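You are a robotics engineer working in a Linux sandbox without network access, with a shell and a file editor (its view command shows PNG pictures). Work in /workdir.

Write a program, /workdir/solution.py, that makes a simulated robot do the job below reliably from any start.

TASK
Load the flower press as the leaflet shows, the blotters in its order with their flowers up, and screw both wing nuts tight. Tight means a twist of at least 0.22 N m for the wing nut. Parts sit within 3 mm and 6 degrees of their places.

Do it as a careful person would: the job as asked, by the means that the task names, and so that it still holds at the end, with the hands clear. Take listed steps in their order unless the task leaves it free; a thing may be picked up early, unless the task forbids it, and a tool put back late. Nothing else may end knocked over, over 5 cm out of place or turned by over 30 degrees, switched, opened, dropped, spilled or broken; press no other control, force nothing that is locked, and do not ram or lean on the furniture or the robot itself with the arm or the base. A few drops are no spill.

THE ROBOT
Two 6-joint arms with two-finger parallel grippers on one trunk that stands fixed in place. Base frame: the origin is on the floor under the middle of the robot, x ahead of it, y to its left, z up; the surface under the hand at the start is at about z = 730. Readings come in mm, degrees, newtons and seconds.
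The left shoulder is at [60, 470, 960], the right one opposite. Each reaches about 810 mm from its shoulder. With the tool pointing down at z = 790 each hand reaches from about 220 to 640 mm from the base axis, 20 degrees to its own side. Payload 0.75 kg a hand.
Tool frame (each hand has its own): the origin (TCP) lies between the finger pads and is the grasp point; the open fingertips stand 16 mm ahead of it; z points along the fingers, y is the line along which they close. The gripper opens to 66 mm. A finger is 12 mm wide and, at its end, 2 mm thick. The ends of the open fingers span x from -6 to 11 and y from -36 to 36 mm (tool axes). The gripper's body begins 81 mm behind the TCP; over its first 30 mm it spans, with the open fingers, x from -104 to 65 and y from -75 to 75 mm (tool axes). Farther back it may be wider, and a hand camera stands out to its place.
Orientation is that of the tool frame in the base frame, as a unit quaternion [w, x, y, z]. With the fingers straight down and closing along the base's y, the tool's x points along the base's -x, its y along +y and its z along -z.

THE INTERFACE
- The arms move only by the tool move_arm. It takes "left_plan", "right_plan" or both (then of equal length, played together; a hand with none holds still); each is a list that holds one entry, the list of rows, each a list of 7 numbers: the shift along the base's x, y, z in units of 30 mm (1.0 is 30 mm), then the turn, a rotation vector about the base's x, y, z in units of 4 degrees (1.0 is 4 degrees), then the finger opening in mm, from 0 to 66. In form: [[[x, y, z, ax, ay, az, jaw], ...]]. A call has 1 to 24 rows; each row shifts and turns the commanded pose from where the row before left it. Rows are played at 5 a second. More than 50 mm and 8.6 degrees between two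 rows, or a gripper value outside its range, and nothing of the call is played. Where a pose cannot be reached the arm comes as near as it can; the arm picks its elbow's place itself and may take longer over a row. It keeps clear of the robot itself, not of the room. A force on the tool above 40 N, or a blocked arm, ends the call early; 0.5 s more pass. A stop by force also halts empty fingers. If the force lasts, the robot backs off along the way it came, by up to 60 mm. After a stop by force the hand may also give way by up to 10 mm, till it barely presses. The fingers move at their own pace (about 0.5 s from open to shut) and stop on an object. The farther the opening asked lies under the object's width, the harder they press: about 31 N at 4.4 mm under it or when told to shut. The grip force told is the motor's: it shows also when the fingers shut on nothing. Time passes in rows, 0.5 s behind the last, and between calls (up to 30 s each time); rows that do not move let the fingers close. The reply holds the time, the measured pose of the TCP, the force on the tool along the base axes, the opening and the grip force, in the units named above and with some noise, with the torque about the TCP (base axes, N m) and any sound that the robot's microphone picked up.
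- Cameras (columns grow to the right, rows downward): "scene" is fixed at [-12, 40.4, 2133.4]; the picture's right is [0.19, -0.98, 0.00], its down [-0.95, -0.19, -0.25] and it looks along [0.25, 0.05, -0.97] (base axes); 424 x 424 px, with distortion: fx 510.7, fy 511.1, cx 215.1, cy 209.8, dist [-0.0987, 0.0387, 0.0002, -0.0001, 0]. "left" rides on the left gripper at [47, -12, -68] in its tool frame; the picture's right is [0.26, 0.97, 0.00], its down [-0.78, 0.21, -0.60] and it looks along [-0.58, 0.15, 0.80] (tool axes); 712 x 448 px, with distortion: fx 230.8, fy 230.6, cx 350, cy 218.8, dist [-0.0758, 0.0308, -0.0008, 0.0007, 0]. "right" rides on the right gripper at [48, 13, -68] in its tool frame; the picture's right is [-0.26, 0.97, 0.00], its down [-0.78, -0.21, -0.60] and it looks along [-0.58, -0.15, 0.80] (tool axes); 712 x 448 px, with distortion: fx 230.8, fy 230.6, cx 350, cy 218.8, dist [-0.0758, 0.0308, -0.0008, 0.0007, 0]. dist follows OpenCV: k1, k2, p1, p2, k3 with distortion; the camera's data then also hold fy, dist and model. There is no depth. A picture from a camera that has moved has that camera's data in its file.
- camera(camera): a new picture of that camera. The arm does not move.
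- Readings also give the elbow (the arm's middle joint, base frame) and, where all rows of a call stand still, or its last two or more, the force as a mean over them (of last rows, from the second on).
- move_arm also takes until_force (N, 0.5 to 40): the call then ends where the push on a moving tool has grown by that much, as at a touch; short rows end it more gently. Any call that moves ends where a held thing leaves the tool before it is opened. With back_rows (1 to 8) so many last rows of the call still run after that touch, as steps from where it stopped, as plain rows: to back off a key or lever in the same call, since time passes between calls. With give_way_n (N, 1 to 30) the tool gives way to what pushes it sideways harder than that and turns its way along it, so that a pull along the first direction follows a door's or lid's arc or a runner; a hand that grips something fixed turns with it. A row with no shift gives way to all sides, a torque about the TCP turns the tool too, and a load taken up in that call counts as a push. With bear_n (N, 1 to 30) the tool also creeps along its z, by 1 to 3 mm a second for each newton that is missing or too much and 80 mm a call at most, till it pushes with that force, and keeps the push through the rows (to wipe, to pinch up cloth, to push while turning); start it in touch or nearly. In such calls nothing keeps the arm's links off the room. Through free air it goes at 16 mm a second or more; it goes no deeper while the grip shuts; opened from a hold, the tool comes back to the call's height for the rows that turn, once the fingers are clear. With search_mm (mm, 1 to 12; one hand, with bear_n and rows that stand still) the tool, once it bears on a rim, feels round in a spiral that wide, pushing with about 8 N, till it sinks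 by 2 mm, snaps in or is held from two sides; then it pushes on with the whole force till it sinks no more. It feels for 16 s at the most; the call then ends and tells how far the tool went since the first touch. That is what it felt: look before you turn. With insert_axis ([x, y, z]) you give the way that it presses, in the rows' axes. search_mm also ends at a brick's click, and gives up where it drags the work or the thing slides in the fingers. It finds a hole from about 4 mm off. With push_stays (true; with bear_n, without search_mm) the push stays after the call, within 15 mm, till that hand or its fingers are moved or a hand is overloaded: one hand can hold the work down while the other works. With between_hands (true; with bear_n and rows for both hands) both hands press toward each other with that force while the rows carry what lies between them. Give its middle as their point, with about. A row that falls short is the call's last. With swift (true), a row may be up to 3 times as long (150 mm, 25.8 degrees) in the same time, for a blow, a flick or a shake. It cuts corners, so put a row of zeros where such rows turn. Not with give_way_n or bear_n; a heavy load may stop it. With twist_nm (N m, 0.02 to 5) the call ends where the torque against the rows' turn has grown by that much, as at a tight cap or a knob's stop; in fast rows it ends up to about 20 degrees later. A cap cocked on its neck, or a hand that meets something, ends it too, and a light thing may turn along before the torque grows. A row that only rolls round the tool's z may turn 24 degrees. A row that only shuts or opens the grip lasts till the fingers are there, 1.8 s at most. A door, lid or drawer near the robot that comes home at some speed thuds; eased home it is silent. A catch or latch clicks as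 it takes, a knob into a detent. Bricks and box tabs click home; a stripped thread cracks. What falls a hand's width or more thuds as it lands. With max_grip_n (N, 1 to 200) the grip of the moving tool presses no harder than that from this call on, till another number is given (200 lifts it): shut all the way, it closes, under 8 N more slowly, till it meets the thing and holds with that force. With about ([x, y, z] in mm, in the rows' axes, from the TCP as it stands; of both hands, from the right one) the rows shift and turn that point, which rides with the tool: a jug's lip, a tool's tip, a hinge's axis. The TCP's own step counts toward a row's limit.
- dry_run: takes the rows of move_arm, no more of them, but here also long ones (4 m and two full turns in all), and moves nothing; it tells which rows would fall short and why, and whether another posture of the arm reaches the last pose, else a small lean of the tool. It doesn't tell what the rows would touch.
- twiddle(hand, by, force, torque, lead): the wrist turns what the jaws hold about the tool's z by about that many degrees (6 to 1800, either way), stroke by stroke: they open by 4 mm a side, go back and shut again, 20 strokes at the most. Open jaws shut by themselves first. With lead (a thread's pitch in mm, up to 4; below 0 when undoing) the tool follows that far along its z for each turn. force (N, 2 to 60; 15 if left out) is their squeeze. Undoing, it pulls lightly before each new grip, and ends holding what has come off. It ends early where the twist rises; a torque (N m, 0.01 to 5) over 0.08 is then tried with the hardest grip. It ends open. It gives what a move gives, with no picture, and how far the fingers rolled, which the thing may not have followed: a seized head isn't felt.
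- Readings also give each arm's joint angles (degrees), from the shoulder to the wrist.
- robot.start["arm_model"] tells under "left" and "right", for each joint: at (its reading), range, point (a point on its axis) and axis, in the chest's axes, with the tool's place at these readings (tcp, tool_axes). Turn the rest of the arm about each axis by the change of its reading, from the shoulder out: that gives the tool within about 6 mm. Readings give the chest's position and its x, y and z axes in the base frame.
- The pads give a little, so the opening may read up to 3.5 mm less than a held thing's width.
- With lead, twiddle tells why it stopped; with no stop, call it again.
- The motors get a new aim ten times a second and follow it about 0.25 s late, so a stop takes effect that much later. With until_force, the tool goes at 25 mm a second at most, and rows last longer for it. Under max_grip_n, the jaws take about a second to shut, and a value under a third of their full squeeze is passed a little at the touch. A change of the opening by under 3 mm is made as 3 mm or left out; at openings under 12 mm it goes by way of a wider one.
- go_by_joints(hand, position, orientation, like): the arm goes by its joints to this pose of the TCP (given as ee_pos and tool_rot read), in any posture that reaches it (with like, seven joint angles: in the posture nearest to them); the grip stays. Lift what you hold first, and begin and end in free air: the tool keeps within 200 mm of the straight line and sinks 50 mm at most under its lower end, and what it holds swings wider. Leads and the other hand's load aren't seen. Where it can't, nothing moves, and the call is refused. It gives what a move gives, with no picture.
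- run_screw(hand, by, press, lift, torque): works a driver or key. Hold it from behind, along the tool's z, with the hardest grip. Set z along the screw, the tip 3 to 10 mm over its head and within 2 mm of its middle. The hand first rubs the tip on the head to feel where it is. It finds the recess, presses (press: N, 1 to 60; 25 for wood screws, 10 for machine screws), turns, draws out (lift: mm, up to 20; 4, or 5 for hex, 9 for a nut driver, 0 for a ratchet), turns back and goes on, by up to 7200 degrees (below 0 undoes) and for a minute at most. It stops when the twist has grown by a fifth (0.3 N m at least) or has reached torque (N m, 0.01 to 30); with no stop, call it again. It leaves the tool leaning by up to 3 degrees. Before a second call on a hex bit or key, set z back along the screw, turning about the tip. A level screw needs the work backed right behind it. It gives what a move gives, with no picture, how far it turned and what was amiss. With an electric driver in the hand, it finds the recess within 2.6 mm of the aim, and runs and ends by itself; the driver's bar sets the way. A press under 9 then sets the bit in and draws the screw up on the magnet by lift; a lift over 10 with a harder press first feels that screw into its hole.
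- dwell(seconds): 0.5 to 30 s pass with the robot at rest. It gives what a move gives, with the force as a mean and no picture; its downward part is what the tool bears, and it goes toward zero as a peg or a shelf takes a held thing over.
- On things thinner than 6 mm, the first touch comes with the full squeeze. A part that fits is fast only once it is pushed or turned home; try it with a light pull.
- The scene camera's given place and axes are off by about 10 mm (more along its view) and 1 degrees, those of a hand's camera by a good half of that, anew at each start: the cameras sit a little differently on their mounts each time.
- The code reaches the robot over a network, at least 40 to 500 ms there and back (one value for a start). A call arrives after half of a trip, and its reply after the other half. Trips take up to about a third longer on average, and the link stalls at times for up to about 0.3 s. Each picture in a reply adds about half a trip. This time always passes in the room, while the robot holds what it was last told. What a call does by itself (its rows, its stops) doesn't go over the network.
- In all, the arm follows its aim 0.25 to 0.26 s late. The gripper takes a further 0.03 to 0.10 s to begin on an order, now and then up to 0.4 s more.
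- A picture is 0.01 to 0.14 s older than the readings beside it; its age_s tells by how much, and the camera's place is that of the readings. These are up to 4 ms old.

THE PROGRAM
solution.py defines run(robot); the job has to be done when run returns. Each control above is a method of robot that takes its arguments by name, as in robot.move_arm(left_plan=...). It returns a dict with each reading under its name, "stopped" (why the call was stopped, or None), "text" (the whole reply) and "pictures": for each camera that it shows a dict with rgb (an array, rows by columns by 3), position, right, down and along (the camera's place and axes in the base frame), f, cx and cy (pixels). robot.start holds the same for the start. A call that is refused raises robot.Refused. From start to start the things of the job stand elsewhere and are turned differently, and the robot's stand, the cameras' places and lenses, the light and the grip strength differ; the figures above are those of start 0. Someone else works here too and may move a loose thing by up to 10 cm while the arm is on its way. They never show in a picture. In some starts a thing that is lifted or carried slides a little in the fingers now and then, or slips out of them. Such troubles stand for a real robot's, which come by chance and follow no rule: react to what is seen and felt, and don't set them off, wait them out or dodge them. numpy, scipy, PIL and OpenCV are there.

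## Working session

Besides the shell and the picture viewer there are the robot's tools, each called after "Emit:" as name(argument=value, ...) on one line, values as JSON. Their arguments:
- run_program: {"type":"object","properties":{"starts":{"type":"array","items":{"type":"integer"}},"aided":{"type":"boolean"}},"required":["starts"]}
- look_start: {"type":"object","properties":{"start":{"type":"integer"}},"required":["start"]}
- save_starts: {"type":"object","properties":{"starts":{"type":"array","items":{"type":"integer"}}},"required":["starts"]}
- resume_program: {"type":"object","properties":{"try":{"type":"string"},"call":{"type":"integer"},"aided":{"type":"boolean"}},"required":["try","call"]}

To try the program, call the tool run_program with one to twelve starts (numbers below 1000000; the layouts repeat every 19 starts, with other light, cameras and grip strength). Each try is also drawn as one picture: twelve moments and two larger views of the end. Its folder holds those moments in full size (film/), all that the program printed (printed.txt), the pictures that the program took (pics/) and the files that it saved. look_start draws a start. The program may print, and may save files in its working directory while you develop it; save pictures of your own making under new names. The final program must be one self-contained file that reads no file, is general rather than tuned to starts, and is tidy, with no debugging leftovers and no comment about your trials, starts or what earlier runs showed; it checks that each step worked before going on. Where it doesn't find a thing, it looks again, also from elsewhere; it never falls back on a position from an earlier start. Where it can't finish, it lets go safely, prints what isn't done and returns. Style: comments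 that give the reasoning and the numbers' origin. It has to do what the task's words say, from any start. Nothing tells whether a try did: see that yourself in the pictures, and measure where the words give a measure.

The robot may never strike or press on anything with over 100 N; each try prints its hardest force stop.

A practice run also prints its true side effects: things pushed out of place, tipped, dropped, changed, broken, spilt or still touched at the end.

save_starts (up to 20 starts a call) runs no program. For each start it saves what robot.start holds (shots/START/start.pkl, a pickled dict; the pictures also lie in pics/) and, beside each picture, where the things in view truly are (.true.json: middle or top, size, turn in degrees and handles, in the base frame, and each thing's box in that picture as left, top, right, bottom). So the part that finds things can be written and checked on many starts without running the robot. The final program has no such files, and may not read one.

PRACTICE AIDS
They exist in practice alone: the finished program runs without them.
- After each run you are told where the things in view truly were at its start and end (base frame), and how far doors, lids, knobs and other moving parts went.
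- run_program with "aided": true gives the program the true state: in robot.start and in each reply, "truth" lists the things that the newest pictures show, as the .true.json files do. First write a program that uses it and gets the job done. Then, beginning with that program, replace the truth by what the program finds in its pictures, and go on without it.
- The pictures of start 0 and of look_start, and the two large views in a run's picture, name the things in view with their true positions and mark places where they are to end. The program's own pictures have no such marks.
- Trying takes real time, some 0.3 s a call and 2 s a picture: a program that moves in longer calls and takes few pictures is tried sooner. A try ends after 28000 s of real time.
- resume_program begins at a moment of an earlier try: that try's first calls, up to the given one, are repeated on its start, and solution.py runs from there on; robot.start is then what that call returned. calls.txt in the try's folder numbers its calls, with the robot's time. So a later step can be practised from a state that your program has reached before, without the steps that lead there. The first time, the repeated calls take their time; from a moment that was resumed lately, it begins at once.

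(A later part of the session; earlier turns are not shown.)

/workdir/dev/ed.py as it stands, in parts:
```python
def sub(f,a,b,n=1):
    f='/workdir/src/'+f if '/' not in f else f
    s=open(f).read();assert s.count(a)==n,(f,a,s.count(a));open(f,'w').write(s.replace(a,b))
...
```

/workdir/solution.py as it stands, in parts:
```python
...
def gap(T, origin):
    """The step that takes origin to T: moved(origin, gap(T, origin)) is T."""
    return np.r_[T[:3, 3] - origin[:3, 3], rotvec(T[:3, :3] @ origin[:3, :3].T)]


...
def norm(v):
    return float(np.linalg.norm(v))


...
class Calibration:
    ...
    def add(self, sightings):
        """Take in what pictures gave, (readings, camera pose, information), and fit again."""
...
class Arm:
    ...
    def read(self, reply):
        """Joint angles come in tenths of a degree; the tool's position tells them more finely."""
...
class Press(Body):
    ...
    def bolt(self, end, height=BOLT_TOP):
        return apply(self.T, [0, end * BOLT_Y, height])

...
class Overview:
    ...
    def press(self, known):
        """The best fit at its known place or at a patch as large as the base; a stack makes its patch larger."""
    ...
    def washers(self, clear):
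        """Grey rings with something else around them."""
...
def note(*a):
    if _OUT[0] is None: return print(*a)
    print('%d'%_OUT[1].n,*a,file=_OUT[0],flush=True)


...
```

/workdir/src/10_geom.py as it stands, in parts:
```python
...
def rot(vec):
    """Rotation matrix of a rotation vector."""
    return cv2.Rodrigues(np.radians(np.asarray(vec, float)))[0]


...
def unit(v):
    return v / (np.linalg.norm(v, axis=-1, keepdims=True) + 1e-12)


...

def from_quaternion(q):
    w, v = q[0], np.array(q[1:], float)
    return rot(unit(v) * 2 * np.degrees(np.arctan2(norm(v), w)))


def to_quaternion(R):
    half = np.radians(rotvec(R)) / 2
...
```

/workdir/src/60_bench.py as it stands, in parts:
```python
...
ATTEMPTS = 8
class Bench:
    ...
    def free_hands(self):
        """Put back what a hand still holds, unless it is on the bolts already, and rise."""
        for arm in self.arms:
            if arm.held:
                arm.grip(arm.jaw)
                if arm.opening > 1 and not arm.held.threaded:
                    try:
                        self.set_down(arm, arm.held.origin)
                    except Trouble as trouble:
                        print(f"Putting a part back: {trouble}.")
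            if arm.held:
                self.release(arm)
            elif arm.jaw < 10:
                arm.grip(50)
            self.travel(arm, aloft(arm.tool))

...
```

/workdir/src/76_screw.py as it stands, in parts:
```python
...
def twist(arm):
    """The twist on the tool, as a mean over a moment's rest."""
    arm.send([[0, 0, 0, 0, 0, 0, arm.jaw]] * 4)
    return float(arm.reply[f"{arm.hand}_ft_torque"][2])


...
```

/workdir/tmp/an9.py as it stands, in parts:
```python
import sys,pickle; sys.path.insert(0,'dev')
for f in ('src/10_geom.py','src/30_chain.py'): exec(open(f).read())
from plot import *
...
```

```bash
cd /workdir; cat src/72*.py src/74*.py src/76*.py src/90*.py; cat dev/main.py; cat dev/mock.py
```

```text
# ---------------------------------------------------------------- bringing a wing nut to its bolt
# A nut lies on its side, but has to be turned with the hand upright. So it is first stood up on a bare spot:
# a hand that leans one way as it takes it and the other way as it puts it down turns it by a right angle.

# Where a nut can be taken: a point, the line across it, its width there, and a price for a poorer hold.
NUT_HOLDS = [*((np.array([0, side * y, z]), rot(EX * -31 * side) @ EY, 9.5, price)  # one wing by its edges
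               for side in (-1, 1) for y, z, price in ((11, 12, 0), (13, 15.4, 6))),
             *((np.array([0, side * 13, 14]), EX, 3.6, 0) for side in (-1, 1)),  # or by its faces
             (np.array([0, 0, 15]), EY, 35.2, 20),  # both wing tips
             *((np.array([x, 0, 4.4]), EZ, 8.7, 10) for x in (-5, 5)),  # the hub by its ends, clear of the wings
             *((np.array([0, 0, 4.4]), rot(EZ * turn) @ EX, 14.0, 10) for turn in (0, -30, 30))]  # or by its sides


def screwing_arm(bench, end, press=None, stretch=MAX_STRETCH - 2):
    """The arm that can work upright over the bolt at this end, or None."""
    T = pose(DOWN, (press or bench.press).bolt(end, BOLT_TOP + 15))
    arm = min(bench.arms, key=lambda arm: arm.stretch(T))
    return arm if arm.stretch(T) < stretch else None


def nut_grips(nut):
    """Ways to take a nut as it lies, each with its price.

    The pads should lie flat on it. Where room or reach forbid that they may be a little askew: the nut yields.
    """
    for (point, across, width, price), side in product(NUT_HOLDS, (-1, 1)):
        closing = side * nut.T[:3, :3] @ across
        slope = angle_between(closing, -EZ) - 90
        if abs(slope) < 33:
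            price += max(abs(slope) - 20, 0)  # the lower finger then has little room
            for lean, tilt, turn in product(range(-48, 49, 4), (0, -7, 7, -14, 14), (0, -12, 12)):
                T = grasp(apply(nut.T, point), rot(EZ * turn) @ np.cross(EZ, closing), 4.5, lean, tilt - slope)
                grip = Grip(inv(nut.T) @ T, width + 10, width)
                lost = grip.on(nut)[2, 3] - T[2, 3]  # of the pads' depth, because the floor is in the way
                if lost < 4.5:
                    yield price + 1.5 * abs(tilt) + 1.5 * abs(turn) + 4 * lost + 0.1 * abs(lean), grip


def snags(nut, grip):
    """Whether a finger would meet the nut anywhere but on its pad, as it comes down or closes."""
    points = np.vstack([7 * ring(24) + z * EZ for z in (0, 3, 6, 8.7)] + nut.solids[1:])
    points = np.vstack([apply(inv(shifted(grip.on(nut), rise * EZ)) @ nut.T, points) for rise in (0, 3, 6, 10)])
    x, y, back = points[:, 0], abs(points[:, 1]), TIP_Z - points[:, 2]
    return ((back > 0.5) & (x > TIP_X[0] - 0.35 * back) & (x < TIP_X[1] + 0.25 * back)
            & (y > grip.width / 2 + 2.5) & (y < grip.opening / 2 + TIP_THICK + 0.45 * back + 1)).any()


def upright_grip(arm, nut, obstacles):
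    """The grip on a standing nut's wing tips with the tool's axis along the thread, or None."""
    grips = [Grip(grasp(side * PAD_X * EX + 14 * EZ, side * EX, 7), 50, 35.2) for side in (-1, 1)]
    grips = [grip for grip in grips if has_room(arm, grip.on(nut), grip.opening, obstacles)]
    return min(grips, key=lambda grip: abs(arm.wound(grip.on(nut))), default=None)


class NutMove:
    """Plans to move a nut to a bare spot, on its way to the bolt at one end.

    The aim is to "stand" it where the bolt's arm can take it upright; or to "lay" it as it lies, but where and
    turned so that it can then be stood up; or failing both, just to "shift" it and see how it comes to rest.
    """

    GOOD = 40  # the price of a sound plan; one for a nut that lies handy is about 25
    PATIENCE = 40  # seconds of computing for one aim: there are millions of grips, spots and turns to try

    def __init__(self, bench, nut, end, deadline=None):
        self.bench, self.nut, self.end, self.deadline = bench, nut, end, deadline
        self.attitude = nut.T[:3, :3]
        self.obstacles = bench.obstacles(but=nut)
        grips = [(price + bench.misgiving(nut.T @ grip.T), grip) for price, grip in nut_grips(nut)]
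        self.grips = sorted(grips, key=lambda option: option[0])
        spots = level_grid(MAT_HALF - 40, 32.5, 0).reshape(-1, 3)
        bare = bench.overview.at(bench.overview.elbow_room, spots) > 28
        bare &= ~covers(bench.press.T, BASE_HALF + 40, spots)
        self.spots = np.array(sorted(spots[bare], key=lambda spot: norm(spot - bench.press.bolt(end))))
        self.stretches = {arm: np.array([arm.stretch(pose(DOWN, spot + 20 * EZ)) for spot in self.spots])
                          for arm in bench.arms}
        self.next_moves = {}  # whether the nut can be stood up from a pose that it may be laid in

    def in_time(self, renew=False):
        if renew:
            self.deadline = time.process_time() + self.PATIENCE
        return time.process_time() < self.deadline

    def spots_for(self, arm, aim):
        """Spots near the bolt that this arm reaches, leaning a little; first those that the bolt's arm reaches too.

        A standing nut is of use only where that arm can be upright.
        """
        near = self.stretches[arm] < MAX_STRETCH + 40
        beyond = self.stretches[screwing_arm(self.bench, self.end)] - MAX_STRETCH
        if aim == "stand":
            return self.spots[near & (beyond < 0)][:25]
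        return np.vstack([self.spots[near & (beyond < 40)][:20], self.spots[near & (beyond >= 40)]])[:25]

    def leads_on(self, T):
        """Whether there is a sound plan to stand the nut up once it is laid in this pose."""
        key = T.round(2).tobytes()
        if key not in self.next_moves:
            deadline = min(self.deadline, time.process_time() + self.PATIENCE / 5)
            self.next_moves[key] = NutMove(self.bench, Nut(T), self.end, deadline).plan("stand", self.GOOD, first=True)
        return self.next_moves[key]

    def rests(self, in_hand, aim):
        """(price, pose at the origin) for letting go of the held nut, with the hand clear of the mat."""
        if aim == "stand":  # it may lean by 20 degrees, which keeps the hand higher: it topples only beyond 40
            attitudes = [(lean, rot(unit(np.cross(EZ, in_hand[2, :3])) * lean)) for lean in (0, 5, 10, 15, 20)]
        elif self.attitude[2, 2] < -0.9:  # on its wing tips; tipped, it falls on its side
            attitudes = [(0, R) for R in (self.attitude @ rot(EY * tip) for tip in (-20, 20)) if R[2, 2] > -0.95]
        else:  # level, if the hand allows
            pitch = 0 if self.nut.stands else 90 - angle_between(self.attitude[:, 2], EZ)
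            level = rot(unit(np.cross(EZ, self.attitude[:, 2])) * pitch) @ self.attitude
            attitudes = [(0, level), (10, self.attitude)] if abs(pitch) > 8 else [(0, self.attitude)]
        rests = [(price, pose(R, -(np.vstack(self.nut.solids) @ R[2]).min() * EZ)) for price, R in attitudes]
        body = apply(inv(in_hand), np.vstack(HAND_BODY))
        return [(price, T) for price, T in rests if apply(T, body)[:, 2].min() > LOW_THINGS + 5][:2]

    def place(self, arm, in_hand, aim):
        """The cheapest (price, pose) to put the held nut down at, or None."""
        options = []
        for (price, rest), (rank, spot) in product(self.rests(in_hand, aim), enumerate(self.spots_for(arm, aim))):
            # The wrist is most at ease with the nut's foot, or else the fingers, pointing away from the shoulder.
            way = -rest[:3, 2] if aim == "lay" else (rest @ inv(in_hand))[:3, 2]
            easy = heading(spot - arm.shoulder) - heading(way)
            options += [(price + 0.1 * abs(turn) + 0.3 * rank, easy + turn, spot, rest) for turn in range(-180, 180, 30)]
        for price, yaw, spot, rest in sorted(options, key=lambda option: option[0]):
            T = pose(rot(EZ * yaw), spot) @ rest
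            tool = T @ inv(in_hand)
            if (arm.stretch(tool) > MAX_STRETCH - 10 or not has_room(arm, tool, 20, self.obstacles)
                    or arm.joints_for(tool)[4] < 25):
                continue
            if aim == "stand":
                stood = Nut(pose(rot(EZ * heading(T[:3, 0])), T[:3, 3] * [1, 1, 0]))
                if upright_grip(screwing_arm(self.bench, self.end), stood, self.obstacles):
                    return price, T
            elif aim == "shift" or self.leads_on(T):
                return price, T
            elif not self.in_time():
                break
        return None

    def plan(self, aim, limit, first):
        """The cheapest (or the first) plan under a price limit, as (arm, grip); None if there is none."""
        best = None
        arms = sorted(self.bench.arms, key=lambda arm: norm(self.nut.place - arm.shoulder))
        for (price, grip), arm in product(self.grips, arms):
            if price >= limit or (first and best) or not self.in_time():
                break
            T = grip.on(self.nut)
            in_hand = inv(T) @ self.nut.T
            if arm.stretch(T) > MAX_STRETCH - 2:
                continue
            price += 45 * snags(self.nut, grip)  # the nut then shifts, but is mostly caught all the same
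            if (any(price + more < limit for more, _ in self.rests(in_hand, aim))
                    and has_room(arm, T, grip.opening, self.obstacles)):
                found = self.place(arm, in_hand, aim)
                if found and price + found[0] < limit:
                    best, limit = (arm, grip), price + found[0]
        self.dbg = limit #DEV
        return best

    def carry_out(self):
        """Stand the nut up, or else bring it to where that goes well. Returns where it is then."""
        aims = [("stand", self.GOOD + 5), ("lay", 35), ("stand", 80), ("lay", 120)] if self.attitude[2, 2] > -0.5 else []
        for aim, limit in aims + [("shift", 120)]:
            self.in_time(renew=True)
            plan = self.plan(aim, limit, first=aim != "stand")
            if plan:
                arm, grip = plan
                note("move nut", aim, arm.hand, "%.0f" % self.dbg, grip.width, "lean %.0f" % angle_between(grip.on(self.nut)[:3, 2], -EZ)) #DEV
                self.bench.pick(arm, self.nut, grip)
                # It never sits in the fingers quite as planned.
                self.in_time(renew=True)
                found = self.place(arm, self.nut.in_hand, aim) or self.place(arm, self.nut.in_hand, "shift")
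                if found is None:
                    raise Trouble("the wing nut sits askew in the fingers")
                note("  to", "%.0f" % found[0], found[1][:3, 3], found[1][2, :3], arm.joints_for(found[1] @ inv(self.nut.in_hand))) #DEV
                self.bench.set_down(arm, found[1])
                return apply(found[1], NUT_MIDDLE)
        raise Trouble("the wing nut is out of reach")


def look_for_nut(bench, place):
    """Look at a place from close by and from two sides. Returns the nut there, or None."""
    arm = min(bench.arms, key=lambda arm: norm(place - arm.shoulder))
    bench.work_with(arm)
    views = []
    # Near the robot's platform the camera has to be on the far side, or the platform's edge hides the place.
    yaws = (0, -70) if apply(inv(arm.base), place)[0] > PLATFORM[:, 0].max() + 55 else (-115, -185)
    for distance, yaw in zip((165, 150), yaws):
        T = arm.viewpoint(place, distance, yaw * arm.side)
        if T is not None and arm.reaches(aloft(T), MAX_STRETCH + 10):
            T = aloft(T)
            bench.travel(arm, T if off_platform(arm, T, OPEN) else shifted(T, 20 * EZ), OPEN)
            views.append(bench.look(arm))
    nut = recognise_nut(views, place)
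    note("  nut?", place.round(), nut and (nut.place, nut.T[2, :3], "%.2f" % nut.share)) #DEV
    keep("nut", views, *([nut] if nut else [])) #DEV
    return nut


def fetch_nut(bench):
    """Find a nut and take it upright by its wing tips. Returns the arm, and the end whose bolt it is for."""
    nut = None
    while nut is None:
        if not bench.nut_places:
            raise Trouble("no wing nut is in sight")
        # The farther one goes first: the hand has to lean low over the bolts for it.
        distances = [min(norm(place - arm.shoulder) for arm in bench.arms) for place in bench.nut_places]
        nut = look_for_nut(bench, bench.nut_places.pop(np.argmax(distances[:2 - len(bench.nuts)])))
    end = min((end for end in ENDS if end not in bench.nuts), key=lambda end: norm(nut.place - bench.press.bolt(end)))
    arm = screwing_arm(bench, end)
    for _ in range(5):
        grip = nut.stands and upright_grip(arm, nut, bench.obstacles(but=nut))
        if grip:
            bench.pick(arm, nut, grip)
            return arm, end
        nut = look_for_nut(bench, NutMove(bench, nut, end).carry_out())
        if nut is None:
            raise Trouble("the wing nut isn't where it was put")
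    raise Trouble("the wing nut won't stand")


def start_nut(bench, count):
    """Set a nut on a free bolt, so that there are count of them, and give it a first turn."""
    for end in ENDS:
        nut = Nut(pose(np.eye(3), bench.press.bolt(end, THREAD_TOP)))
        if end not in bench.nuts and bench.has_fallen_on(nut, range(0, 180, 10)):
            bench.nuts[end] = nut
    if len(bench.nuts) >= count:
        return
    bring_within_reach(bench)
    arm, end = fetch_nut(bench)
    nut, press = arm.held, bench.press

    def wound(yaw):
        return arm.wound(pose(rot(EZ * yaw), press.bolt(end)) @ inv(nut.in_hand))

    def seat(height):
        return pose(rot(EZ * yaw), press.bolt(end, height))

    def turn_on(angle):
        arm.bear(2)
        arm.roll(angle, 16)

    yaw = min(range(0, 360, 5), key=lambda yaw: abs(wound(yaw) - 160))
    try:
        carry_to_bolts(bench, arm, seat)
        # The nut slides down the bolt's plain end as it begins to turn.
        bench.thread(arm, seat, (0.6, 0.6, 3, 1, 1, 5), lambda: turn_on(80))
        turn_on(arm.wound() + 160)
        bench.see_held(arm)
        note("  started", nut.place - press.bolt(end)) #DEV
    finally:
        if nut.threaded:  # the thread tells its height best: the fingers may have slid down the wings
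            bench.nuts[end] = Nut(pose(rot(EZ * heading(nut.T[:3, 0])), press.bolt(end, THREAD_TOP)))
    bench.release(arm)


# ---------------------------------------------------------------- sliding the press
# Where the press stands far off, no arm reaches one of its bolts upright. It is then drawn nearer by its
# top board, whose holes take the bolts along, and slid back in the end.

def sweep_is_bare(bench, goal):
    """Whether the base meets nothing on its way to a pose."""
    press, overview = bench.press, bench.overview
    outline = level_grid(BASE_HALF + 6, 4, 0).reshape(-1, 3)
    points = np.vstack([apply(moved(press.T, share * gap(goal, press.T)), outline) for share in (0.25, 0.5, 0.75, 1)])
    points = points[~covers(press.T, BASE_HALF + 9, points)]
    return (overview.at(overview.elbow_room, points) > 0).all()
< truncated lines 270-395 >
...RIST_END or push >= 14:
            break
        arm.roll(6, 2)
        twists.append(twist(arm) - np.median(nut.free_twists))
        note("    step %.0f %.2f" % (arm.wound(), arm.reply[f"{arm.hand}_ft_torque"][2]), arm.reply[f"{arm.hand}_contact_force"], "tips %.1f" % (arm.tool[2, 3] - 74)) #DEV
        if arm.tool[2, 3] - TIP_Z < washer_top + 1:
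            break
        now = np.mean(twists[-2:])
        if now >= TIGHT:
            nut.tight = True
            break
        if len(twists) > 7 and now < SNUG / 2:  # it still turns freely
            nut.seated = False
            break
        if len(twists) > 5 and SNUG < now < np.mean(twists[-5:-3]) + 0.05:  # the press turns along
            push += 3
            arm.bear(push)


def screw_down(bench, end, finish):
    """Turn the nut at this end down to its washer and, to finish, tight."""
    arm, nut = screwing_arm(bench, end, stretch=MAX_STRETCH + 8), bench.nuts[end]
    if arm is None:
        raise Trouble("a bolt is out of reach")
    if nut.tight:
        return
    bench.work_with(arm)
    nut.T = pose(nut.T[:3, :3], bench.press.bolt(end, nut.place[2]))  # the press has shifted since
    bench.travel(arm, aloft(hub_pose(arm, nut)), 50)
    arm.restate()
    see_on_bolt(bench, arm, end)
    arm.move(shifted(hub_pose(arm, nut), 25 * EZ))
    see_on_bolt(bench, arm, end)
    arm.move(hub_pose(arm, nut), speed=10)
    for _ in range(24):  # 5 mm of thread take 11 strokes
        see_on_bolt(bench, arm, end)
        if nut.tight if finish else nut.seated:
            bench.travel(arm, aloft(arm.tool))
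            return
        arm.roll(arm.wound() - arm.wound(hub_pose(arm, nut)), 22)
        arm.settle(hub_pose(arm, nut), (1.2, 1.5, 1.5, 1.5, 1.5, 6))
        arm.grip(0, 31)
        wound, before = arm.wound(), arm.tool
        if 9 < arm.opening < 18:  # or else the fingers have missed the hub
            if nut.seated:
                tighten(arm, nut, bench.press.top + Washer.THICK)
            else:
                run_down(arm, nut)
        else: note("TROUBLE (mild) hub missed", arm.opening) #DEV
        turned = wound - arm.wound()
        nut.T = pose(rot(EZ * (heading(nut.T[:3, 0]) - turned)), nut.place - turned / 360 * EZ)
        bench.press.T = shifted(bench.press.T, gap(arm.tool, before)[:3] * [1, 1, 0])  # as it has dragged the hand
        arm.grip(50)
        if arm.adrift:
            arm.restate()
    raise Trouble("the wing nut doesn't get tight")


# ---------------------------------------------------------------- the job

def plan_steps(blotters):
    """The leaflet's steps: (what it gets done, function, its details)."""
    kinds = [kind for blotter in blotters for kind in ("card", blotter)] + ["card", "top board"]
    steps = [(f"laying layer {level + 1}, the {kind}", load_sheet, kind, level) for level, kind in enumerate(kinds)]
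    steps += [(f"putting on the {side} washer", load_washer, end) for side, end in zip(HANDS, ENDS)]
    steps += [("looking for the wing nuts", Bench.survey)]
    steps += [(f"setting on wing nut {count}", start_nut, count) for count in (1, 2)]
    # Both are run down before either is tightened, so that the top board stays level.
    steps += [(f"running the {side} nut down", screw_down, end, False) for side, end in zip(HANDS, ENDS)]
    steps += [(f"tightening the {side} nut", screw_down, end, True) for side, end in zip(HANDS[::-1], ENDS[::-1])]
    return steps + [("sliding the press back", slide_back)]


def run(robot):
    to_do, bench = [("reading the leaflet and all that it shows",)], None
    try:
        bench = Bench(robot)
        to_do = plan_steps(bench.persist(read_order))
        while to_do:
            bench.persist(*to_do[0][1:])
            to_do.pop(0)
    except (Trouble, robot.Refused) as trouble:
        print(f"Stopped because {trouble}. Not done: {'; '.join(step[0] for step in to_do)}.")
    if bench:
        try:
            bench.free_hands()
            for arm in bench.arms:
                bench.park(arm)
        except (Trouble, robot.Refused) as trouble:
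            print(f"The hands may not be clear: {trouble}.")


# ======== dev runner
import sys as _sys, copy as _copy, os as _os
_KEPT=[]
_vinit=View.__init__
def _vi(s,picture):
    _vinit(s,picture);s.n=picture.get('n',0);s.cam=picture.get('cam')
View.__init__=_vi
def keep(name,views,*bodies):
    _KEPT.append((_OUT[1].n,name,[(v.n,v.T.copy(),[(bodies.index(o) if any(o is b for b in bodies) else None,n,t) for o,n,t in v.screens]) for v in views],
                  [(type(b).__name__,getattr(b,'kind',None),b.T.copy(),getattr(b,'in_hand',None) is not None) for b in bodies]))
_persist=Bench.persist
_STEP=[0]
def _p(bench,step,*details):
    R=_OUT[1];note('=====',_STEP[0],step.__name__,details,'t=%.0f'%R.t)
    out=_persist(bench,step,*details);_STEP[0]+=1
    ov=bench.overview;light=Overview.__new__(Overview);light.elbow_room=ov.elbow_room.astype(np.float16);bench.overview=light
    if step is read_order: bench._order=out
    bench._next=_STEP[0];bench._n=R.n
    dump_state(bench,'s%02d.pkl'%_STEP[0]);bench.overview=ov
    return out
Bench.persist=_p
_run=run
def _resumed(robot,fn):
    bench=load_state(fn,robot);robot.n=bench._n;_STEP[0]=bench._next
    try:
        note('resumed')
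        if 'before' in globals(): before(bench)
        for step in plan_steps(bench._order)[bench._next-1:globals().get('LAST_STEP')]: bench.persist(*step[1:])
    except Trouble as t: print('Stopped because',t)
    if 'afterwards' in globals(): afterwards(bench)
    bench.free_hands()
    for arm in bench.arms: bench.park(arm)
def run(robot):
    robot=Proxy(robot);_OUT[:]=[open('out.txt','w'),robot];so=_sys.stdout;_sys.stdout=_OUT[0];t0=_tm.process_time()
    try:
        if 'RESUME' in globals(): _resumed(robot,RESUME)
        else: _run(robot)
    except Exception: _tb.print_exc(file=_OUT[0])
    note('END t=%.0f cpu=%.0f'%(robot.t,_tm.process_time()-t0))
    robot.save();_pk.dump(_KEPT,open('kept.pkl','wb'));_sys.stdout=so;_OUT[0].close()
    L=open('out.txt').read().split('\n')
    print(' / '.join(l[:70] for l in L if 'TROUBLE' in l or l.startswith('Stopped') or 'Error' in l or ' END ' in l)[:500])
"""Kinematic mock: tests planners and flow with perfect sight.  python3 dev/mock.py [-v] layouts..."""
exec(open('/workdir/dev/lib.py').read())
import copy,traceback
VERB='-v' in sys.argv;LOG=[]
def note(*a):
    LOG.append(' '.join(map(str,a)))
    if VERB: print(*a)
def keep(*a): pass
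NUTFIT=pickle.load(open('/workdir/tmp/nuts.pkl','rb'))
class W: pass
class Stub:
    locked=True;dbg=(0,0,0)
    def add_screen(s,*a): pass
    def project(s,p): return p
    def shows(s,p,o=None): return np.ones(np.shape(p)[:-1],bool)
    def sample(s,p): return p
class Mock:
    class Refused(Exception): pass
    def __init__(s,L,seed):
        s.rng=r=np.random.default_rng(seed);s.start=shot(L);tr=truth(L);s.t=0;s.calls=0;s.pics=0;s.bad={}
        m=np.array([t for t in tr if 'craft' in t['name']][0]['centre'],float);m[2]=739;s.base=pose(np.eye(3),-m)
        s.A={}
        for h in HANDS:
            a=s.A[h]=W();a.ch=Chain(s.start,h);a.cmd=pose(DOWN,s.start[h+'_ee_pos']);a.q=a.ch.inverse(a.cmd);a.off=r.normal(0,1,6)*[1,1,1,2.5,1.5,1.5];a.open=66;a.held=None;a.tz=0
        s.press=Press(pose(np.eye(3),[20,0,0]));s.parts=[];s.top=BASE_TOP
        for t in tr:
            p=np.array(t['centre'])-m;k={'corrugated card':'card','press top board':'top board'}.get(t['name'],t['name'])
            if k in THICKNESS: s.parts.append(Sheet(k,pose(np.eye(3),[*p[:2],10])))
            elif k=='washer': s.parts.append(Washer(pose(np.eye(3),[*p[:2],8])))
            elif k=='wing nut':
                R=nut_attitude(t['yaw']-90,90 if t['tilt']<30 else 0,0 if t['tilt']<30 else r.choice([-16,0,16]))
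                if at_rim(p):
                    for key,T in NUTFIT.items():
                        if key[0]%19==L and T is not None and norm((apply(T,NUT_MIDDLE)-p)[:2])<12: R=T[:3,:3]
                n=Nut(pose(R,p-R@NUT_MIDDLE));c=apply(n.T,np.vstack(n.solids));n.T=shifted(n.T,-(c[:,2]-floor_at(c,-2)).min()*EZ);s.parts.append(n)
        if L==10: s.parts.append(Nut(pose(rot(EZ*40),[200-m[0],159-m[1],-9])))
        if seed==1000:
            n=[p for p in s.parts if isinstance(p,Nut) and p.place[0]>100][0];z=unit(np.array([.28,.05,-.96]));y=unit(np.cross(z,np.cross([-.22,.98,0],z)));n.T=pose(np.c_[np.cross(y,z),y,z],[174,-16,10.6])
        assert len(s.parts)==12,len(s.parts)
        s.bars=[(np.array([x,y+d]),np.array([16,5])) for x in (-124.5,-41.5,41.5,124.5) for y in (-280,280) for d in (-45,45)]+[(np.array([-105,y]),np.array([5,17])) for y in (-115,115)]
    def tool(s,a): return s.base@a.ch.forward(a.q+a.off)[0]
    def reply(s,stopped=None):
        r={'stopped':stopped,'text':'','time':s.t};s.calls+=1
        for h,a in s.A.items():
            q=np.zeros(7);q[a.ch.used]=a.q;r.update({h+'_joint angles':q,h+'_ee_pos':a.ch.forward(a.q)[0][:3,3],h+'_opening':a.open,h+'_ft_torque':[0,0,a.tz+.05],h+'_contact_force':0})
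        return r
    def flag(s,k,v):
        if v<0 and v<s.bad.get(k,(0,))[0]: s.bad[k]=(round(float(v),1),s.calls,LOG[-1][:30] if LOG else '')
    def go(s,a,h):
        aim=a.ch.inverse(a.cmd);s.flag('reach',604-a.ch.stretch(a.cmd));s.flag('joint',min((aim-a.ch.limits[:,0]).min(),(a.ch.limits[:,1]-aim).min()));s.flag('jump',40-abs(aim-a.q).max());s.flag('singular',aim[4]-5)
        la=W();la.chain=a.ch;sag=Arm.lag(la,aim,np.zeros(6));play=Arm.lag(la,aim,np.ones(6))-sag;aim=aim-sag;q=aim-np.clip(aim-a.q,-play,play);a.q=np.r_[a.q[:5],q[5]] if hasattr(a.held,'end') else q;T=s.tool(a);P=s.press
        s.flag('platform',clearance(a.cmd,a.open,[PLATFORM]));s.flag('leaflet',0 if before_leaflet(T,a.open) else -1)
        if T[2,3]<200:
            ob=[apply(P.T,box_corners(BASE_HALF,0,BASE_TOP-1))]+[P.bolt(e,0)+box_corners((2,2),0,70) for e in ENDS]+[apply(P.T,box_corners(SHEET_HALF-2,0,s.top-1))]
            s.flag('press',clearance(T,a.open,ob));s.flag('floor',lowest(T)-floor_at(T[:3,3],5)+12)
        o=s.A['left' if h=='right' else 'right'];s.flag('other',norm(s.tool(o)[:3,3]-T[:3,3])-230)
        p=a.held
        if p is P: P.T=T@a.ih;P.T=pose(rot(EZ*heading(P.T[:3,0])),P.place*[1,1,0]);s.follow()
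        elif p is not None and hasattr(p,'end'):
            yaw=heading((T@a.ih)[:3,0]);p.deg+=wrap(heading(p.T[:3,0])-yaw);a.tz=max(0,p.deg-5.3*360)*.012
            p.T=pose(rot(EZ*yaw),P.bolt(p.end,max(59,64.3-p.deg/360)))
        elif p is not None:
            p.T=T@a.ih
            if isinstance(p,Nut):
                for e in ENDS:
                    if norm(p.place-P.bolt(e))<3 and p.place[2]<68.9: p.end=e;p.deg=0
    def follow(s):
        for p in s.parts:
            if hasattr(p,'end'): p.T=pose(p.T[:3,:3],s.press.bolt(p.end,p.place[2]))
    def jaw(s,a,j):
        T=s.tool(a)
        if j>0:
            p=a.held;a.held=None;a.open=j;a.tz=0
            if p is None or p is s.press or hasattr(p,'end'): return
            if covers(s.press.T,BASE_HALF,p.place):
                s.flag('drop',14-(p.place[2]-s.top));s.parts.remove(p);s.top+=getattr(p,'thick',0)
            else:
                c=apply(p.T,np.vstack(p.solids));s.flag('drop',2-c[:,2].min())
                if isinstance(p,Nut) and p.T[2,2]<-.5: p.T=pose(nut_attitude(heading(p.T[:3,2]),0,16),[*p.place[:2],7])
                if isinstance(p,Nut) and p.T[2,2]>.85: p.T=pose(rot(EZ*heading(p.T[:3,0])),p.place*[1,1,0])
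        elif a.held is None:
            near=[p for p in s.parts if (abs(apply(inv(p.T),T[:3,3]))<abs(p.extent()).max(0)+16).all()]
            if near: a.held=near[0];a.open=12.4 if hasattr(a.held,'end') else s.width
            elif covers(s.press.T,SHEET_HALF,T[:3,3]): a.held=s.press;a.open=52
            else: a.open=0;return
            a.ih=inv(T)@a.held.T
    def move_arm(s,left_plan=None,right_plan=None,twist_nm=None,**o):
        h='left' if left_plan else 'right';a=s.A[h];rows=(left_plan or right_plan)[0];assert 1<=len(rows)<=24;s.t+=.8;t0=a.tz
        for r in rows:
            st=np.r_[np.array(r[:3])*30,np.array(r[3:6])*4];s.t+=.2
            roll=norm(st[:3])<1e-9 and norm(np.cross(unit(st[3:]),a.cmd[:3,2]))<1e-3
            assert norm(st[:3])<=50 and norm(st[3:])<=(24 if roll else 8.6) and 0<=r[6]<=66,st
            a.cmd=moved(a.cmd,st);s.go(a,h);s.jaw(a,r[6])
            if twist_nm and a.tz-t0>twist_nm: a.cmd=a.ch.forward(a.q)[0];return s.reply('torque')
        return s.reply()
    def go_by_joints(s,hand,position,orientation,like):
        a=s.A[hand];a.cmd=pose(from_quaternion(orientation),position);s.t+=1.1;return s.reply()
    def dry_run(s,**k): return {'text':''}
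def _look(arm,picture=None):
    arm.robot.pics+=1;arm.robot.t+=.5
    if arm.held: arm.held.T=arm.tool@arm.held.in_hand
    return Stub()
Arm.look=_look;Arm.still_snapshot=lambda a:0
def _cal(arm,pictures):
    arm.base=arm.robot.base;arm.calibration.offsets=arm.robot.A[arm.hand].off;arm.calibrated=True;return []
Arm.calibrate=_cal
def fresh(p):
    n=Sheet(p.kind,p.T) if isinstance(p,Sheet) else type(p)(p.T);n.seen=n.expected=50;return n
def _stock(b,views):
    M=b.robot;top=b.press.top if b.press else BASE_TOP;b.press=Press(M.press.T);b.press.top=top
    b.loose=[fresh(p) for p in M.parts if not isinstance(p,Nut)];b.nut_places=[apply(p.T,NUT_MIDDLE) for p in M.parts if isinstance(p,Nut) and not hasattr(p,'end')]
    b.press_home=M.press.T if b.press_home is None else b.press_home;o=b.overview=Overview.__new__(Overview);o.views=[Stub()];o.points=G=level_grid(o.HALF,1,10);t=covers(M.press.T,BASE_HALF+3,G)
    for c,h in M.bars: t|=(abs(G[...,:2]-c)<h).all(-1)
    for p in b.nut_places: t|=np.linalg.norm(G[...,:2]-p[:2],axis=-1)<17
    o.elbow_room=cv2.distanceTransform(np.uint8(~t&(abs(G[...,:2])<MAT_HALF-7).all(-1)),cv2.DIST_L2,5)
Bench.take_stock=_stock
def refit(views,body,reaches,cov):
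    body.seen=0;body.expected=50
    c=[p for p in M.parts+[M.press] if type(p) is type(body) and norm(p.place-body.place)<12]
    if c: body.T=c[0].T;body.seen=50
    elif body.place[2]>50: body.seen=50
def recognise_nut(views,place):
    assert len(views)==2,len(views)
    return next((fresh(p) for p in M.parts if isinstance(p,Nut) and norm(p.place-place)<30),None)
read_leaflet=lambda v:['white blotter','pink blotter','blue blotter']
def sheet_kind(f): return M.lastkind
sheet_kind.dbg=0
_pick=Bench.pick
def pick(b,arm,part,grip): M.width=grip.width;M.lastkind=part.kind;_pick(b,arm,part,grip)
Bench.pick=pick
if __name__=='__main__':
  for n in [int(a) for a in sys.argv[1:] if a.isdigit()]:
    M=Mock(n%19,n);LOG.clear();t0=time.time()
    try: run(M)
    except Exception: traceback.print_exc()
    nuts=[(round(p.deg-5.3*360)) for p in M.parts if hasattr(p,'end')]
    print(n,'L%d'%(n%19),'left',len(M.parts),nuts,'sim %.0fs calls %d pics %d cpu %.0fs'%(M.t,M.calls,M.pics,time.time()-t0),M.bad,[l[:75] for l in LOG if l.startswith(('TROUBLE','move nut','slide'))],flush=True)
```

```bash
cd /workdir; cat src/74*.py; sed -n 1,85p src/76*.py; grep -n '#DEV' src/*.py | grep -v 'note(\|keep(' ; awk 'length>121 && !/#DEV/ {print FILENAME": "FNR": "length}' src/*.py
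```

```text
# ---------------------------------------------------------------- sliding the press
# Where the press stands far off, no arm reaches one of its bolts upright. It is then drawn nearer by its
# top board, whose holes take the bolts along, and slid back in the end.

def sweep_is_bare(bench, goal):
    """Whether the base meets nothing on its way to a pose."""
    press, overview = bench.press, bench.overview
    outline = level_grid(BASE_HALF + 6, 4, 0).reshape(-1, 3)
    points = np.vstack([apply(moved(press.T, share * gap(goal, press.T)), outline) for share in (0.25, 0.5, 0.75, 1)])
    points = points[~covers(press.T, BASE_HALF + 9, points)]
    return (overview.at(overview.elbow_room, points) > 0).all()


def slide_press(bench, goal):
    board, options = bench.layers[-1], []
    for arm, side, offset, lean in product(bench.arms, (-1, 1), (0, 25), range(0, 41, 4)):
        T = grasp(np.array([0, side * offset, bench.press.top - 3]), side * EY, 5, lean)  # in the press's frame
        options.append((lean + 0.3 * offset + 0.1 * arm.stretch(bench.press.T @ T), arm, T))
    for _, arm, grip in sorted(options, key=lambda option: option[0]):
        if all(has_room(arm, T @ grip, OPEN, Press(T).bolts(bench.nuts)) and arm.stretch(T @ grip) < MAX_STRETCH - 8
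               for T in (bench.press.T, goal)):
            break
    else:
        raise Trouble("the press is out of reach")
    note("slide", arm.hand, grip[:3, 3], gap(goal, bench.press.T)) #DEV
    press = bench.press
    bench.work_with(arm)
    bench.travel(arm, aloft(shifted(press.T @ grip, -60 * press.T[:3, 0])), OPEN)
    arm.restate()
    bench.see_press(bench.look(arm))
    bench.travel(arm, shifted(press.T @ grip, 15 * EZ))
    bench.look(arm)
    arm.move(press.T @ grip, speed=12)
    arm.settle(press.T @ grip, (1.5, 3, 1.5, 1.5, 1.5, 1.5))
    arm.grip(0, 31)
    if abs(arm.opening - 2 * SHEET_HALF[0]) > 5:
        raise Trouble(f"the fingers missed the {board.kind}")
    grip = inv(press.T) @ arm.tool
    arm.move(goal @ grip, speed=8)
    # The drag holds the soft arm back by some millimetres; aim that much farther.
    arm.move(moved(goal @ grip, gap(goal @ grip, arm.tool) * [1, 1, 0, 0, 0, 1]), speed=8)
    arm.grip(OPEN)
    press.T = arm.tool @ inv(grip)
    press.T = pose(rot(EZ * heading(press.T[:3, 0])), press.place * [1, 1, 0])
    bench.travel(arm, aloft(shifted(arm.tool, -60 * press.T[:3, 0])))
    bench.see_press(bench.look(arm))


def bring_within_reach(bench):
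    """Slide the press, if need be and by as little as will do, till both bolts can be worked upright."""
    if all(screwing_arm(bench, end) for end in ENDS):
        return
    steps = product(range(-70, 1, 7), range(-70, 71, 7), range(-28, 29, 4))
    for x, y, turn in sorted(steps, key=lambda step: norm(step[:2]) + 0.9 * abs(step[2])):
        goal = moved(bench.press.T, np.array([x, y, 0, 0, 0, turn], float))
        if all(screwing_arm(bench, end, Press(goal), MAX_STRETCH - 12) for end in ENDS) and sweep_is_bare(bench, goal):
            slide_press(bench, goal)
            bench.survey()
            if all(screwing_arm(bench, end) for end in ENDS):
                return
            break
    raise Trouble("a bolt is out of reach")


def slide_back(bench):
    """Bring the press back to where it stood at the start, if the way is free; screwing also shifts it a little."""
    bench.survey()
    if sweep_is_bare(bench, bench.press_home):
        for _ in range(3):
            astray = gap(bench.press_home, bench.press.T)
            if norm(astray[:2]) < 2 and abs(astray[5]) < 1.5:
                return
            slide_press(bench, bench.press_home)


# ---------------------------------------------------------------- screwing a nut down
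# The fingers take the hub and lie against the wings, so they can't slip round; the wrist turns half a
# turn, opens and goes back. The thread has a pitch of 1 mm.

# The twist is read from the motors, with 0.05 N m of friction and 0.04 of noise in it; the job asks for 0.22 N m.
TIGHT = 0.32  # N m, over what a free nut reads
SNUG = 0.12
WRIST_END = -165.0  # of its range of 175 degrees


def see_on_bolt(bench, arm, end):
    """Fit the press and the nut on its bolt. The press may have turned along with the nut, about that bolt."""
    nut, press, view = bench.nuts[end], bench.press, bench.look(arm)
    rest, bolt = press.T, pose(np.eye(3), end * BOLT_Y * EY)
    fit_from(press, (rest @ bolt @ pose(rot(EZ * -turn)) @ inv(bolt) for turn in range(0, 41, 4)),
             lambda: press.see([view]), 0.8)
    note("  press", press.place[:2], "%.1f" % heading(press.T[:3, 0]), press.seen, press.expected, view.locked) #DEV
    if press.seen < 15 or press.share < 0.6:
        press.T = rest
    yaw, place = heading(nut.T[:3, 0]), press.bolt(end, nut.place[2])
    fit_from(nut, (pose(rot(EZ * (yaw + turn)), place) for turn in sorted(range(-90, 90, 10), key=abs)),
             lambda: refit([view], nut, (6, 3, 2), spread([1.5, 1.5, 0.7], [0.5, 0.5, 8])), 0.7)
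    note("  on bolt", nut.place - bench.press.bolt(end, bench.press.top + Washer.THICK), "%.0f %.2f" % (heading(nut.T[:3, 0]), nut.share)) #DEV
    if nut.share < 0.4:
        keep("on bolt", [view], nut) #DEV
        nut.T = pose(rot(EZ * yaw), place)
        raise Trouble("the wing nut isn't on its bolt")


def hub_pose(arm, nut):
    """The tool over the hub, turned 22 degrees on so that its pads already touch the wings; the wrist wound back."""
    grip = grasp(np.array([PAD_X, 0, 4.3]), EX, 0)
    poses = [pose(rot(EZ * (heading(nut.T[:3, 0]) + turn)), nut.place) @ grip for turn in (68, 248)]
    return min(poses, key=lambda T: abs(arm.wound(T) - 78))


def twist(arm):
    """The twist on the tool, as a mean over a moment's rest."""
    arm.send([[0, 0, 0, 0, 0, 0, arm.jaw]] * 4)
    return float(arm.reply[f"{arm.hand}_ft_torque"][2])


def run_down(arm, nut):
    """Half a turn, or less if the nut meets its washer. A light push keeps the thread from lifting the press."""
    arm.bear(1)
    wound = arm.wound() #DEV
    nut.seated = bool(arm.roll(min(180, arm.wound() - WRIST_END), 14, twist_nm=SNUG))
    if not nut.seated:
        nut.free_twists.append(twist(arm))
    note("  stroke", "%.0f" % (wound - arm.wound()), nut.seated, arm.reply[f"{arm.hand}_ft_torque"][2], arm.reply[f"{arm.hand}_contact_force"], "tips %.1f" % (arm.tool[2, 3] - 74)) #DEV


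def tighten(arm, nut, washer_top):
    """Turn on by 6 degrees at a time, which adds some 0.05 N m, till two readings in a row say that it is tight.

    The hand bears down meanwhile, or the press would turn along on the mat. That may make the fingers slip
    down the hub; on the washer their friction would pass for twist, so they then have to take hold anew.
    """
    twists, push = [0.0, 0.0], 4
    arm.bear(push)
    for _ in range(60):
        if arm.wound() <= WRIST_END or push >= 14:
            break
        arm.roll(6, 2)
        twists.append(twist(arm) - np.median(nut.free_twists))
        note("    step %.0f %.2f" % (arm.wound(), arm.reply[f"{arm.hand}_ft_torque"][2]), arm.reply[f"{arm.hand}_contact_force"], "tips %.1f" % (arm.tool[2, 3] - 74)) #DEV
        if arm.tool[2, 3] - TIP_Z < washer_top + 1:
            break
        now = np.mean(twists[-2:])
        if now >= TIGHT:
            nut.tight = True
            break
        if len(twists) > 7 and now < SNUG / 2:  # it still turns freely
            nut.seated = False
            break
        if len(twists) > 5 and SNUG < now < np.mean(twists[-5:-3]) + 0.05:  # the press turns along
            push += 3
            arm.bear(push)


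def screw_down(bench, end, finish):
    """Turn the nut at this end down to its washer and, to finish, tight."""
    arm, nut = screwing_arm(bench, end, stretch=MAX_STRETCH + 8), bench.nuts[end]
    if arm is None:
        raise Trouble("a bolt is out of reach")
src/25_mat.py:88:    view.dbg=(GRID.seen,needed,round(surprise @ prior_weight @ surprise),surprise,'%.2f'%doubt) #DEV
src/50_parts.py:201:    recognise_nut.dbg=(rolled.seen,level.seen) #DEV
src/50_parts.py:220:    sheet_kind.dbg=((shade < 0.8).any(0).mean(),paper) #DEV
src/52_overview.py:38:        self.dbg = -np.sort(-score[found]) #DEV
src/52_overview.py:88:                found[-1].dbg = sheet.share, tilted.share #DEV
src/55_leaflet.py:44:    view.dbg=(best[0],pinkness,blueish,best[1]) #DEV
src/72_nuts.py:158:        self.dbg = limit #DEV
src/76_screw.py:46:    wound = arm.wound() #DEV
```

```bash
cd /workdir; cp -r src tmp/src_prefinal
cat > src/00_doc.py <<'EOF'
"""Load the flower press as its leaflet shows, and screw both wing nuts tight.

The arms are soft and their readings are off by millimetres and degrees, while the holes have a millimetre of
play. So nothing is done by the readings alone: every hand picture is locked on the grid of the cutting mat,
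which calibrates the arm, and the parts are found by fitting their outlines to edges in those pictures.

1. Look over the mat with both hand cameras, and read the blotters' order from the leaflet.
2. Thread cards, blotters and the top board on the bolts, one by one and print side up; then the washers.
3. Stand each wing nut up, set it on its bolt, run both down by strokes of the wrist, and tighten them.
4. Slide the press back if it has shifted, and take the hands away.

Each step checks its result in a picture or by the twist. After a mishap (a part has been moved, or has slipped)
the hands are freed, the whole mat is looked over again from other viewpoints, and the step is taken up anew.
"""

EOF
cat > tmp/e_final.py <<'EOF'
exec(open('/workdir/dev/ed.py').read())
sub('src/60_bench.py','''            except Trouble as trouble:
                note("TROUBLE", trouble) #DEV
                if self.attempt == ATTEMPTS - 1:
                    raise
''','''            except (Trouble, self.robot.Refused) as trouble:
                note("TROUBLE", trouble) #DEV
                if self.attempt == ATTEMPTS - 1:
                    raise
                print(f"Looking again, because {trouble}.")
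''')
sub('src/72_nuts.py','''key=lambda spot: norm(spot - bench.press.bolt(end))))
''','''key=lambda spot: norm(spot - bench.press.bolt(end)))).reshape(-1, 3)
''')
sub('src/76_screw.py','''            nut.tight = True
''','''            nut.tight = True
            print(f"A wing nut is tight, at {now:.2f} N m.")
''')
sub('src/90_run.py','''    except (Trouble, robot.Refused) as trouble:
        print(f"Stopped''','''    except Exception as trouble:  # whatever it was, the hands still have to let go safely
        print(f"Stopped''')
EOF
cat dev/ed.py; python3 tmp/e_final.py; ./build.sh; grep -n 'note\b\|keep(\|DEV\|dbg' solution.py; awk 'length>120 {print FNR": "length": "$0}' solution.py; python3 -m pyflakes solution.py 2>&1 | head; nproc; head -20 dev/lib.py
```

```text
def sub(f,a,b,n=1):
    f='/workdir/src/'+f if '/' not in f else f
    s=open(f).read();assert s.count(a)==n,(f,a,s.count(a));open(f,'w').write(s.replace(a,b))
def between(f,a,b,new):
    f='/workdir/src/'+f if '/' not in f else f
    s=open(f).read();i=s.index(a);j=s.index(b,i) if b else len(s);open(f,'w').write(s[:i]+new+s[j:])
2392 solution.py
1627: 121:         return 30 * sum(norm(step[:3]) < 10 and norm(step[3:]) < 20 for step in (gap(T, other) for other in self.missed))
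1753: 121:     for arm, eye in ((left, (-20, 110, 280)), (right, (-20, -60, 280)), (left, (20, 20, 250)), (right, (20, -150, 250))):
2045: 121:             options += [(price + 0.1 * abs(turn) + 0.3 * rank, easy + turn, spot, rest) for turn in range(-180, 180, 30)]
2083: 121:         aims = [("stand", self.GOOD + 5), ("lay", 35), ("stand", 80), ("lay", 120)] if self.attitude[2, 2] > -0.5 else []
python3.13: No module named pyflakes
2
import sys,json,glob,pickle,time,os
for _f in sorted(glob.glob('/workdir/src/*.py')): exec(compile(open(_f).read(),_f,'exec'))
np.set_printoptions(suppress=True,linewidth=200,precision=2)
def loadpic(f):
    p=json.load(open(f.replace('.png','.json')));p['rgb']=cv2.imread(f)[:,:,::-1].copy();return p
def load(f): return View(loadpic(f))
def shot(i): return pickle.load(open(f'/workdir/shots/{i}/start.pkl','rb'))
def truth(i,cam='scene'): return json.load(open(glob.glob(f'/workdir/shots/{i}/pics/*{cam}*.true.json')[0]))['things']
def draw(view,bodies,scale=2,reach=3):
    im=cv2.resize((255*np.clip(view.rgb[:,:,::-1]/255.,0,1)**.8).astype(np.uint8),None,fx=scale,fy=scale,interpolation=cv2.INTER_CUBIC)
    def dot(u,c): cv2.circle(im,tuple(((u+.5)*scale-.5).round().astype(int).tolist()),1,c,-1)
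    for b in bodies:
        E=b.edges(apply(inv(b.T),view.eye))
        if not E: continue
        P=apply(b.T,np.vstack([e[1] for e in E]));P=P[view.shows(P,b)]
        for u in view.project(P): dot(u,(0,0,255))
        (pts,px,n),_=match_edges(view,b,reach)
        if len(pts):
            e=abs(((view.project(apply(b.T,pts))-px)*n).sum(1))
            for u in view.project(apply(b.T,pts))[e<1]: dot(u,(255,255,0))
```

```bash
cd /workdir; cat > tmp/e_final2.py <<'EOF'
exec(open('/workdir/dev/ed.py').read())
sub('60_bench.py','''        return 30 * sum(norm(step[:3]) < 10 and norm(step[3:]) < 20 for step in (gap(T, other) for other in self.missed))
''','''        steps = [gap(T, other) for other in self.missed]
        return 30 * sum(norm(step[:3]) < 10 and norm(step[3:]) < 20 for step in steps)
''')
sub('70_stack.py','''    for arm, eye in ((left, (-20, 110, 280)), (right, (-20, -60, 280)), (left, (20, 20, 250)), (right, (20, -150, 250))):
''','''    eyes = (left, (-20, 110, 280)), (right, (-20, -60, 280)), (left, (20, 20, 250)), (right, (20, -150, 250))
    for arm, eye in eyes:
''')
sub('72_nuts.py','''            options += [(price + 0.1 * abs(turn) + 0.3 * rank, easy + turn, spot, rest) for turn in range(-180, 180, 30)]
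''','''            options += [(price + 0.1 * abs(turn) + 0.3 * rank, easy + turn, spot, rest)
                        for turn in range(-180, 180, 30)]
''')
sub('72_nuts.py','''        aims = [("stand", self.GOOD + 5), ("lay", 35), ("stand", 80), ("lay", 120)] if self.attitude[2, 2] > -0.5 else []
        for aim, limit in aims + [("shift", 120)]:
''','''        aims = [("stand", self.GOOD + 5), ("lay", 35), ("stand", 80), ("lay", 120), ("shift", 120)]
        for aim, limit in aims if self.attitude[2, 2] > -0.5 else aims[-1:]:  # one on its head has to topple first
''')
EOF
python3 tmp/e_final2.py; ./build.sh; awk 'length>120 {print FNR": "length": "$0}' solution.py
python3 - <<'EOF'
import symtable,builtins
src=open('/workdir/solution.py').read()
top=symtable.symtable(src,'s','exec');defined={s.get_name() for s in top.get_symbols() if s.is_assigned() or s.is_imported() or s.is_namespace()}
used=set()
def walk(t):
    for s in t.get_symbols():
        if s.is_referenced() and (s.is_global() or t is top): used.add(s.get_name())
    for c in t.get_children(): walk(c)
walk(top)
print('undefined',used-defined-set(dir(builtins)));print('unused',defined-used)
EOF
(timeout 170 python3 dev/mock.py 11 3 > tmp/m1.txt 2>&1 &) ; timeout 170 python3 dev/mock.py 10 12 > tmp/m2.txt 2>&1; sleep 5; cat tmp/m1.txt tmp/m2.txt
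```

```text
2395 solution.py
undefined set()
unused {'run', 'from_quaternion'}
A wing nut is tight, at 0.36 N m.
A wing nut is tight, at 0.36 N m.
11 L11 left 2 [33, 33] sim 1157s calls 486 pics 227 cpu 96s {'press': (-8.1, 479, '  press [-8.1  27.99] -28.0 50')} ['slide left [ 0.  21.9 62.7] [-28.  28.   0.   0.   0. -28.]', 'move nut lay left 32 9.5 lean 40', 'move nut stand left 25 9.5 lean 36', 'move nut lay left 0 9.5 lean 0', 'move nut stand left 26 9.5 lean 36', 'slide left [ 0.  21.9 62.7] [ 28.1  -27.99   0.     0.     0.    27.99]']
A wing nut is tight, at 0.34 N m.
A wing nut is tight, at 0.38 N m.
10 L10 left 2 [35, 31] sim 1028s calls 432 pics 197 cpu 77s {} ['move nut stand left 18 9.5 lean 36', 'move nut stand left 37 3.6 lean 44']
A wing nut is tight, at 0.35 N m.
A wing nut is tight, at 0.36 N m.
12 L12 left 2 [33, 32] sim 1052s calls 441 pics 205 cpu 73s {} ['move nut lay left 52 9.5 lean 42', 'move nut stand left 29 9.5 lean 36', 'move nut stand right 20 9.5 lean 44']
```

```bash
cd /workdir; cat > tmp/e_final3.py <<'EOF'
exec(open('/workdir/dev/ed.py').read())
s='''def from_quaternion(q):
    w, v = q[0], np.array(q[1:], float)
    return rot(unit(v) * 2 * np.degrees(np.arctan2(norm(v), w)))


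'''
sub('10_geom.py',s,'')
open('/workdir/dev/lib.py','a').write('\n'+s)
EOF
python3 tmp/e_final3.py; grep -n from_quaternion dev/*.py | head; ./build.sh; cp solution.py tmp/solution_A.py; cat tmp/m1.txt; head -30 solution.py
```

```text
dev/lib.py:122:                cmd=pose(from_quaternion(k['orientation']),k['position']);ok=True;aims=[ch.inverse(cmd)]
dev/lib.py:134:def from_quaternion(q):
dev/mock.py:97:        a=s.A[hand];a.cmd=pose(from_quaternion(orientation),position);s.t+=1.1;return s.reply()
2390 solution.py
A wing nut is tight, at 0.36 N m.
A wing nut is tight, at 0.36 N m.
11 L11 left 2 [33, 33] sim 1157s calls 486 pics 227 cpu 96s {'press': (-8.1, 479, '  press [-8.1  27.99] -28.0 50')} ['slide left [ 0.  21.9 62.7] [-28.  28.   0.   0.   0. -28.]', 'move nut lay left 32 9.5 lean 40', 'move nut stand left 25 9.5 lean 36', 'move nut lay left 0 9.5 lean 0', 'move nut stand left 26 9.5 lean 36', 'slide left [ 0.  21.9 62.7] [ 28.1  -27.99   0.     0.     0.    27.99]']
A wing nut is tight, at 0.32 N m.
A wing nut is tight, at 0.35 N m.
3 L3 left 2 [32, 30] sim 1025s calls 438 pics 205 cpu 72s {} ['move nut lay left 0 9.5 lean 4', 'move nut stand left 26 9.5 lean 36', 'move nut stand right 20 9.5 lean 44']
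"""Load the flower press as its leaflet shows, and screw both wing nuts tight.

The arms are soft and their readings are off by millimetres and degrees, while the holes have a millimetre of
play. So nothing is done by the readings alone: every hand picture is locked on the grid of the cutting mat,
which calibrates the arm, and the parts are found by fitting their outlines to edges in those pictures.

1. Look over the mat with both hand cameras, and read the blotters' order from the leaflet.
2. Thread cards, blotters and the top board on the bolts, one by one and print side up; then the washers.
3. Stand each wing nut up, set it on its bolt, run both down by strokes of the wrist, and tighten them.
4. Slide the press back if it has shifted, and take the hands away.

Each step checks its result in a picture or by the twist. After a mishap (a part has been moved, or has slipped)
the hands are freed, the whole mat is looked over again from other viewpoints, and the step is taken up anew.
"""

import time
from functools import partial
from itertools import product

import cv2
import numpy as np

HANDS = ("left", "right")
EX, EY, EZ = np.eye(3)
DOWN = np.diag([-1.0, 1.0, -1.0])  # fingers straight down, closing along the base's y


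# ---------------------------------------------------------------- geometry (mm and degrees)

def rot(vec):
```

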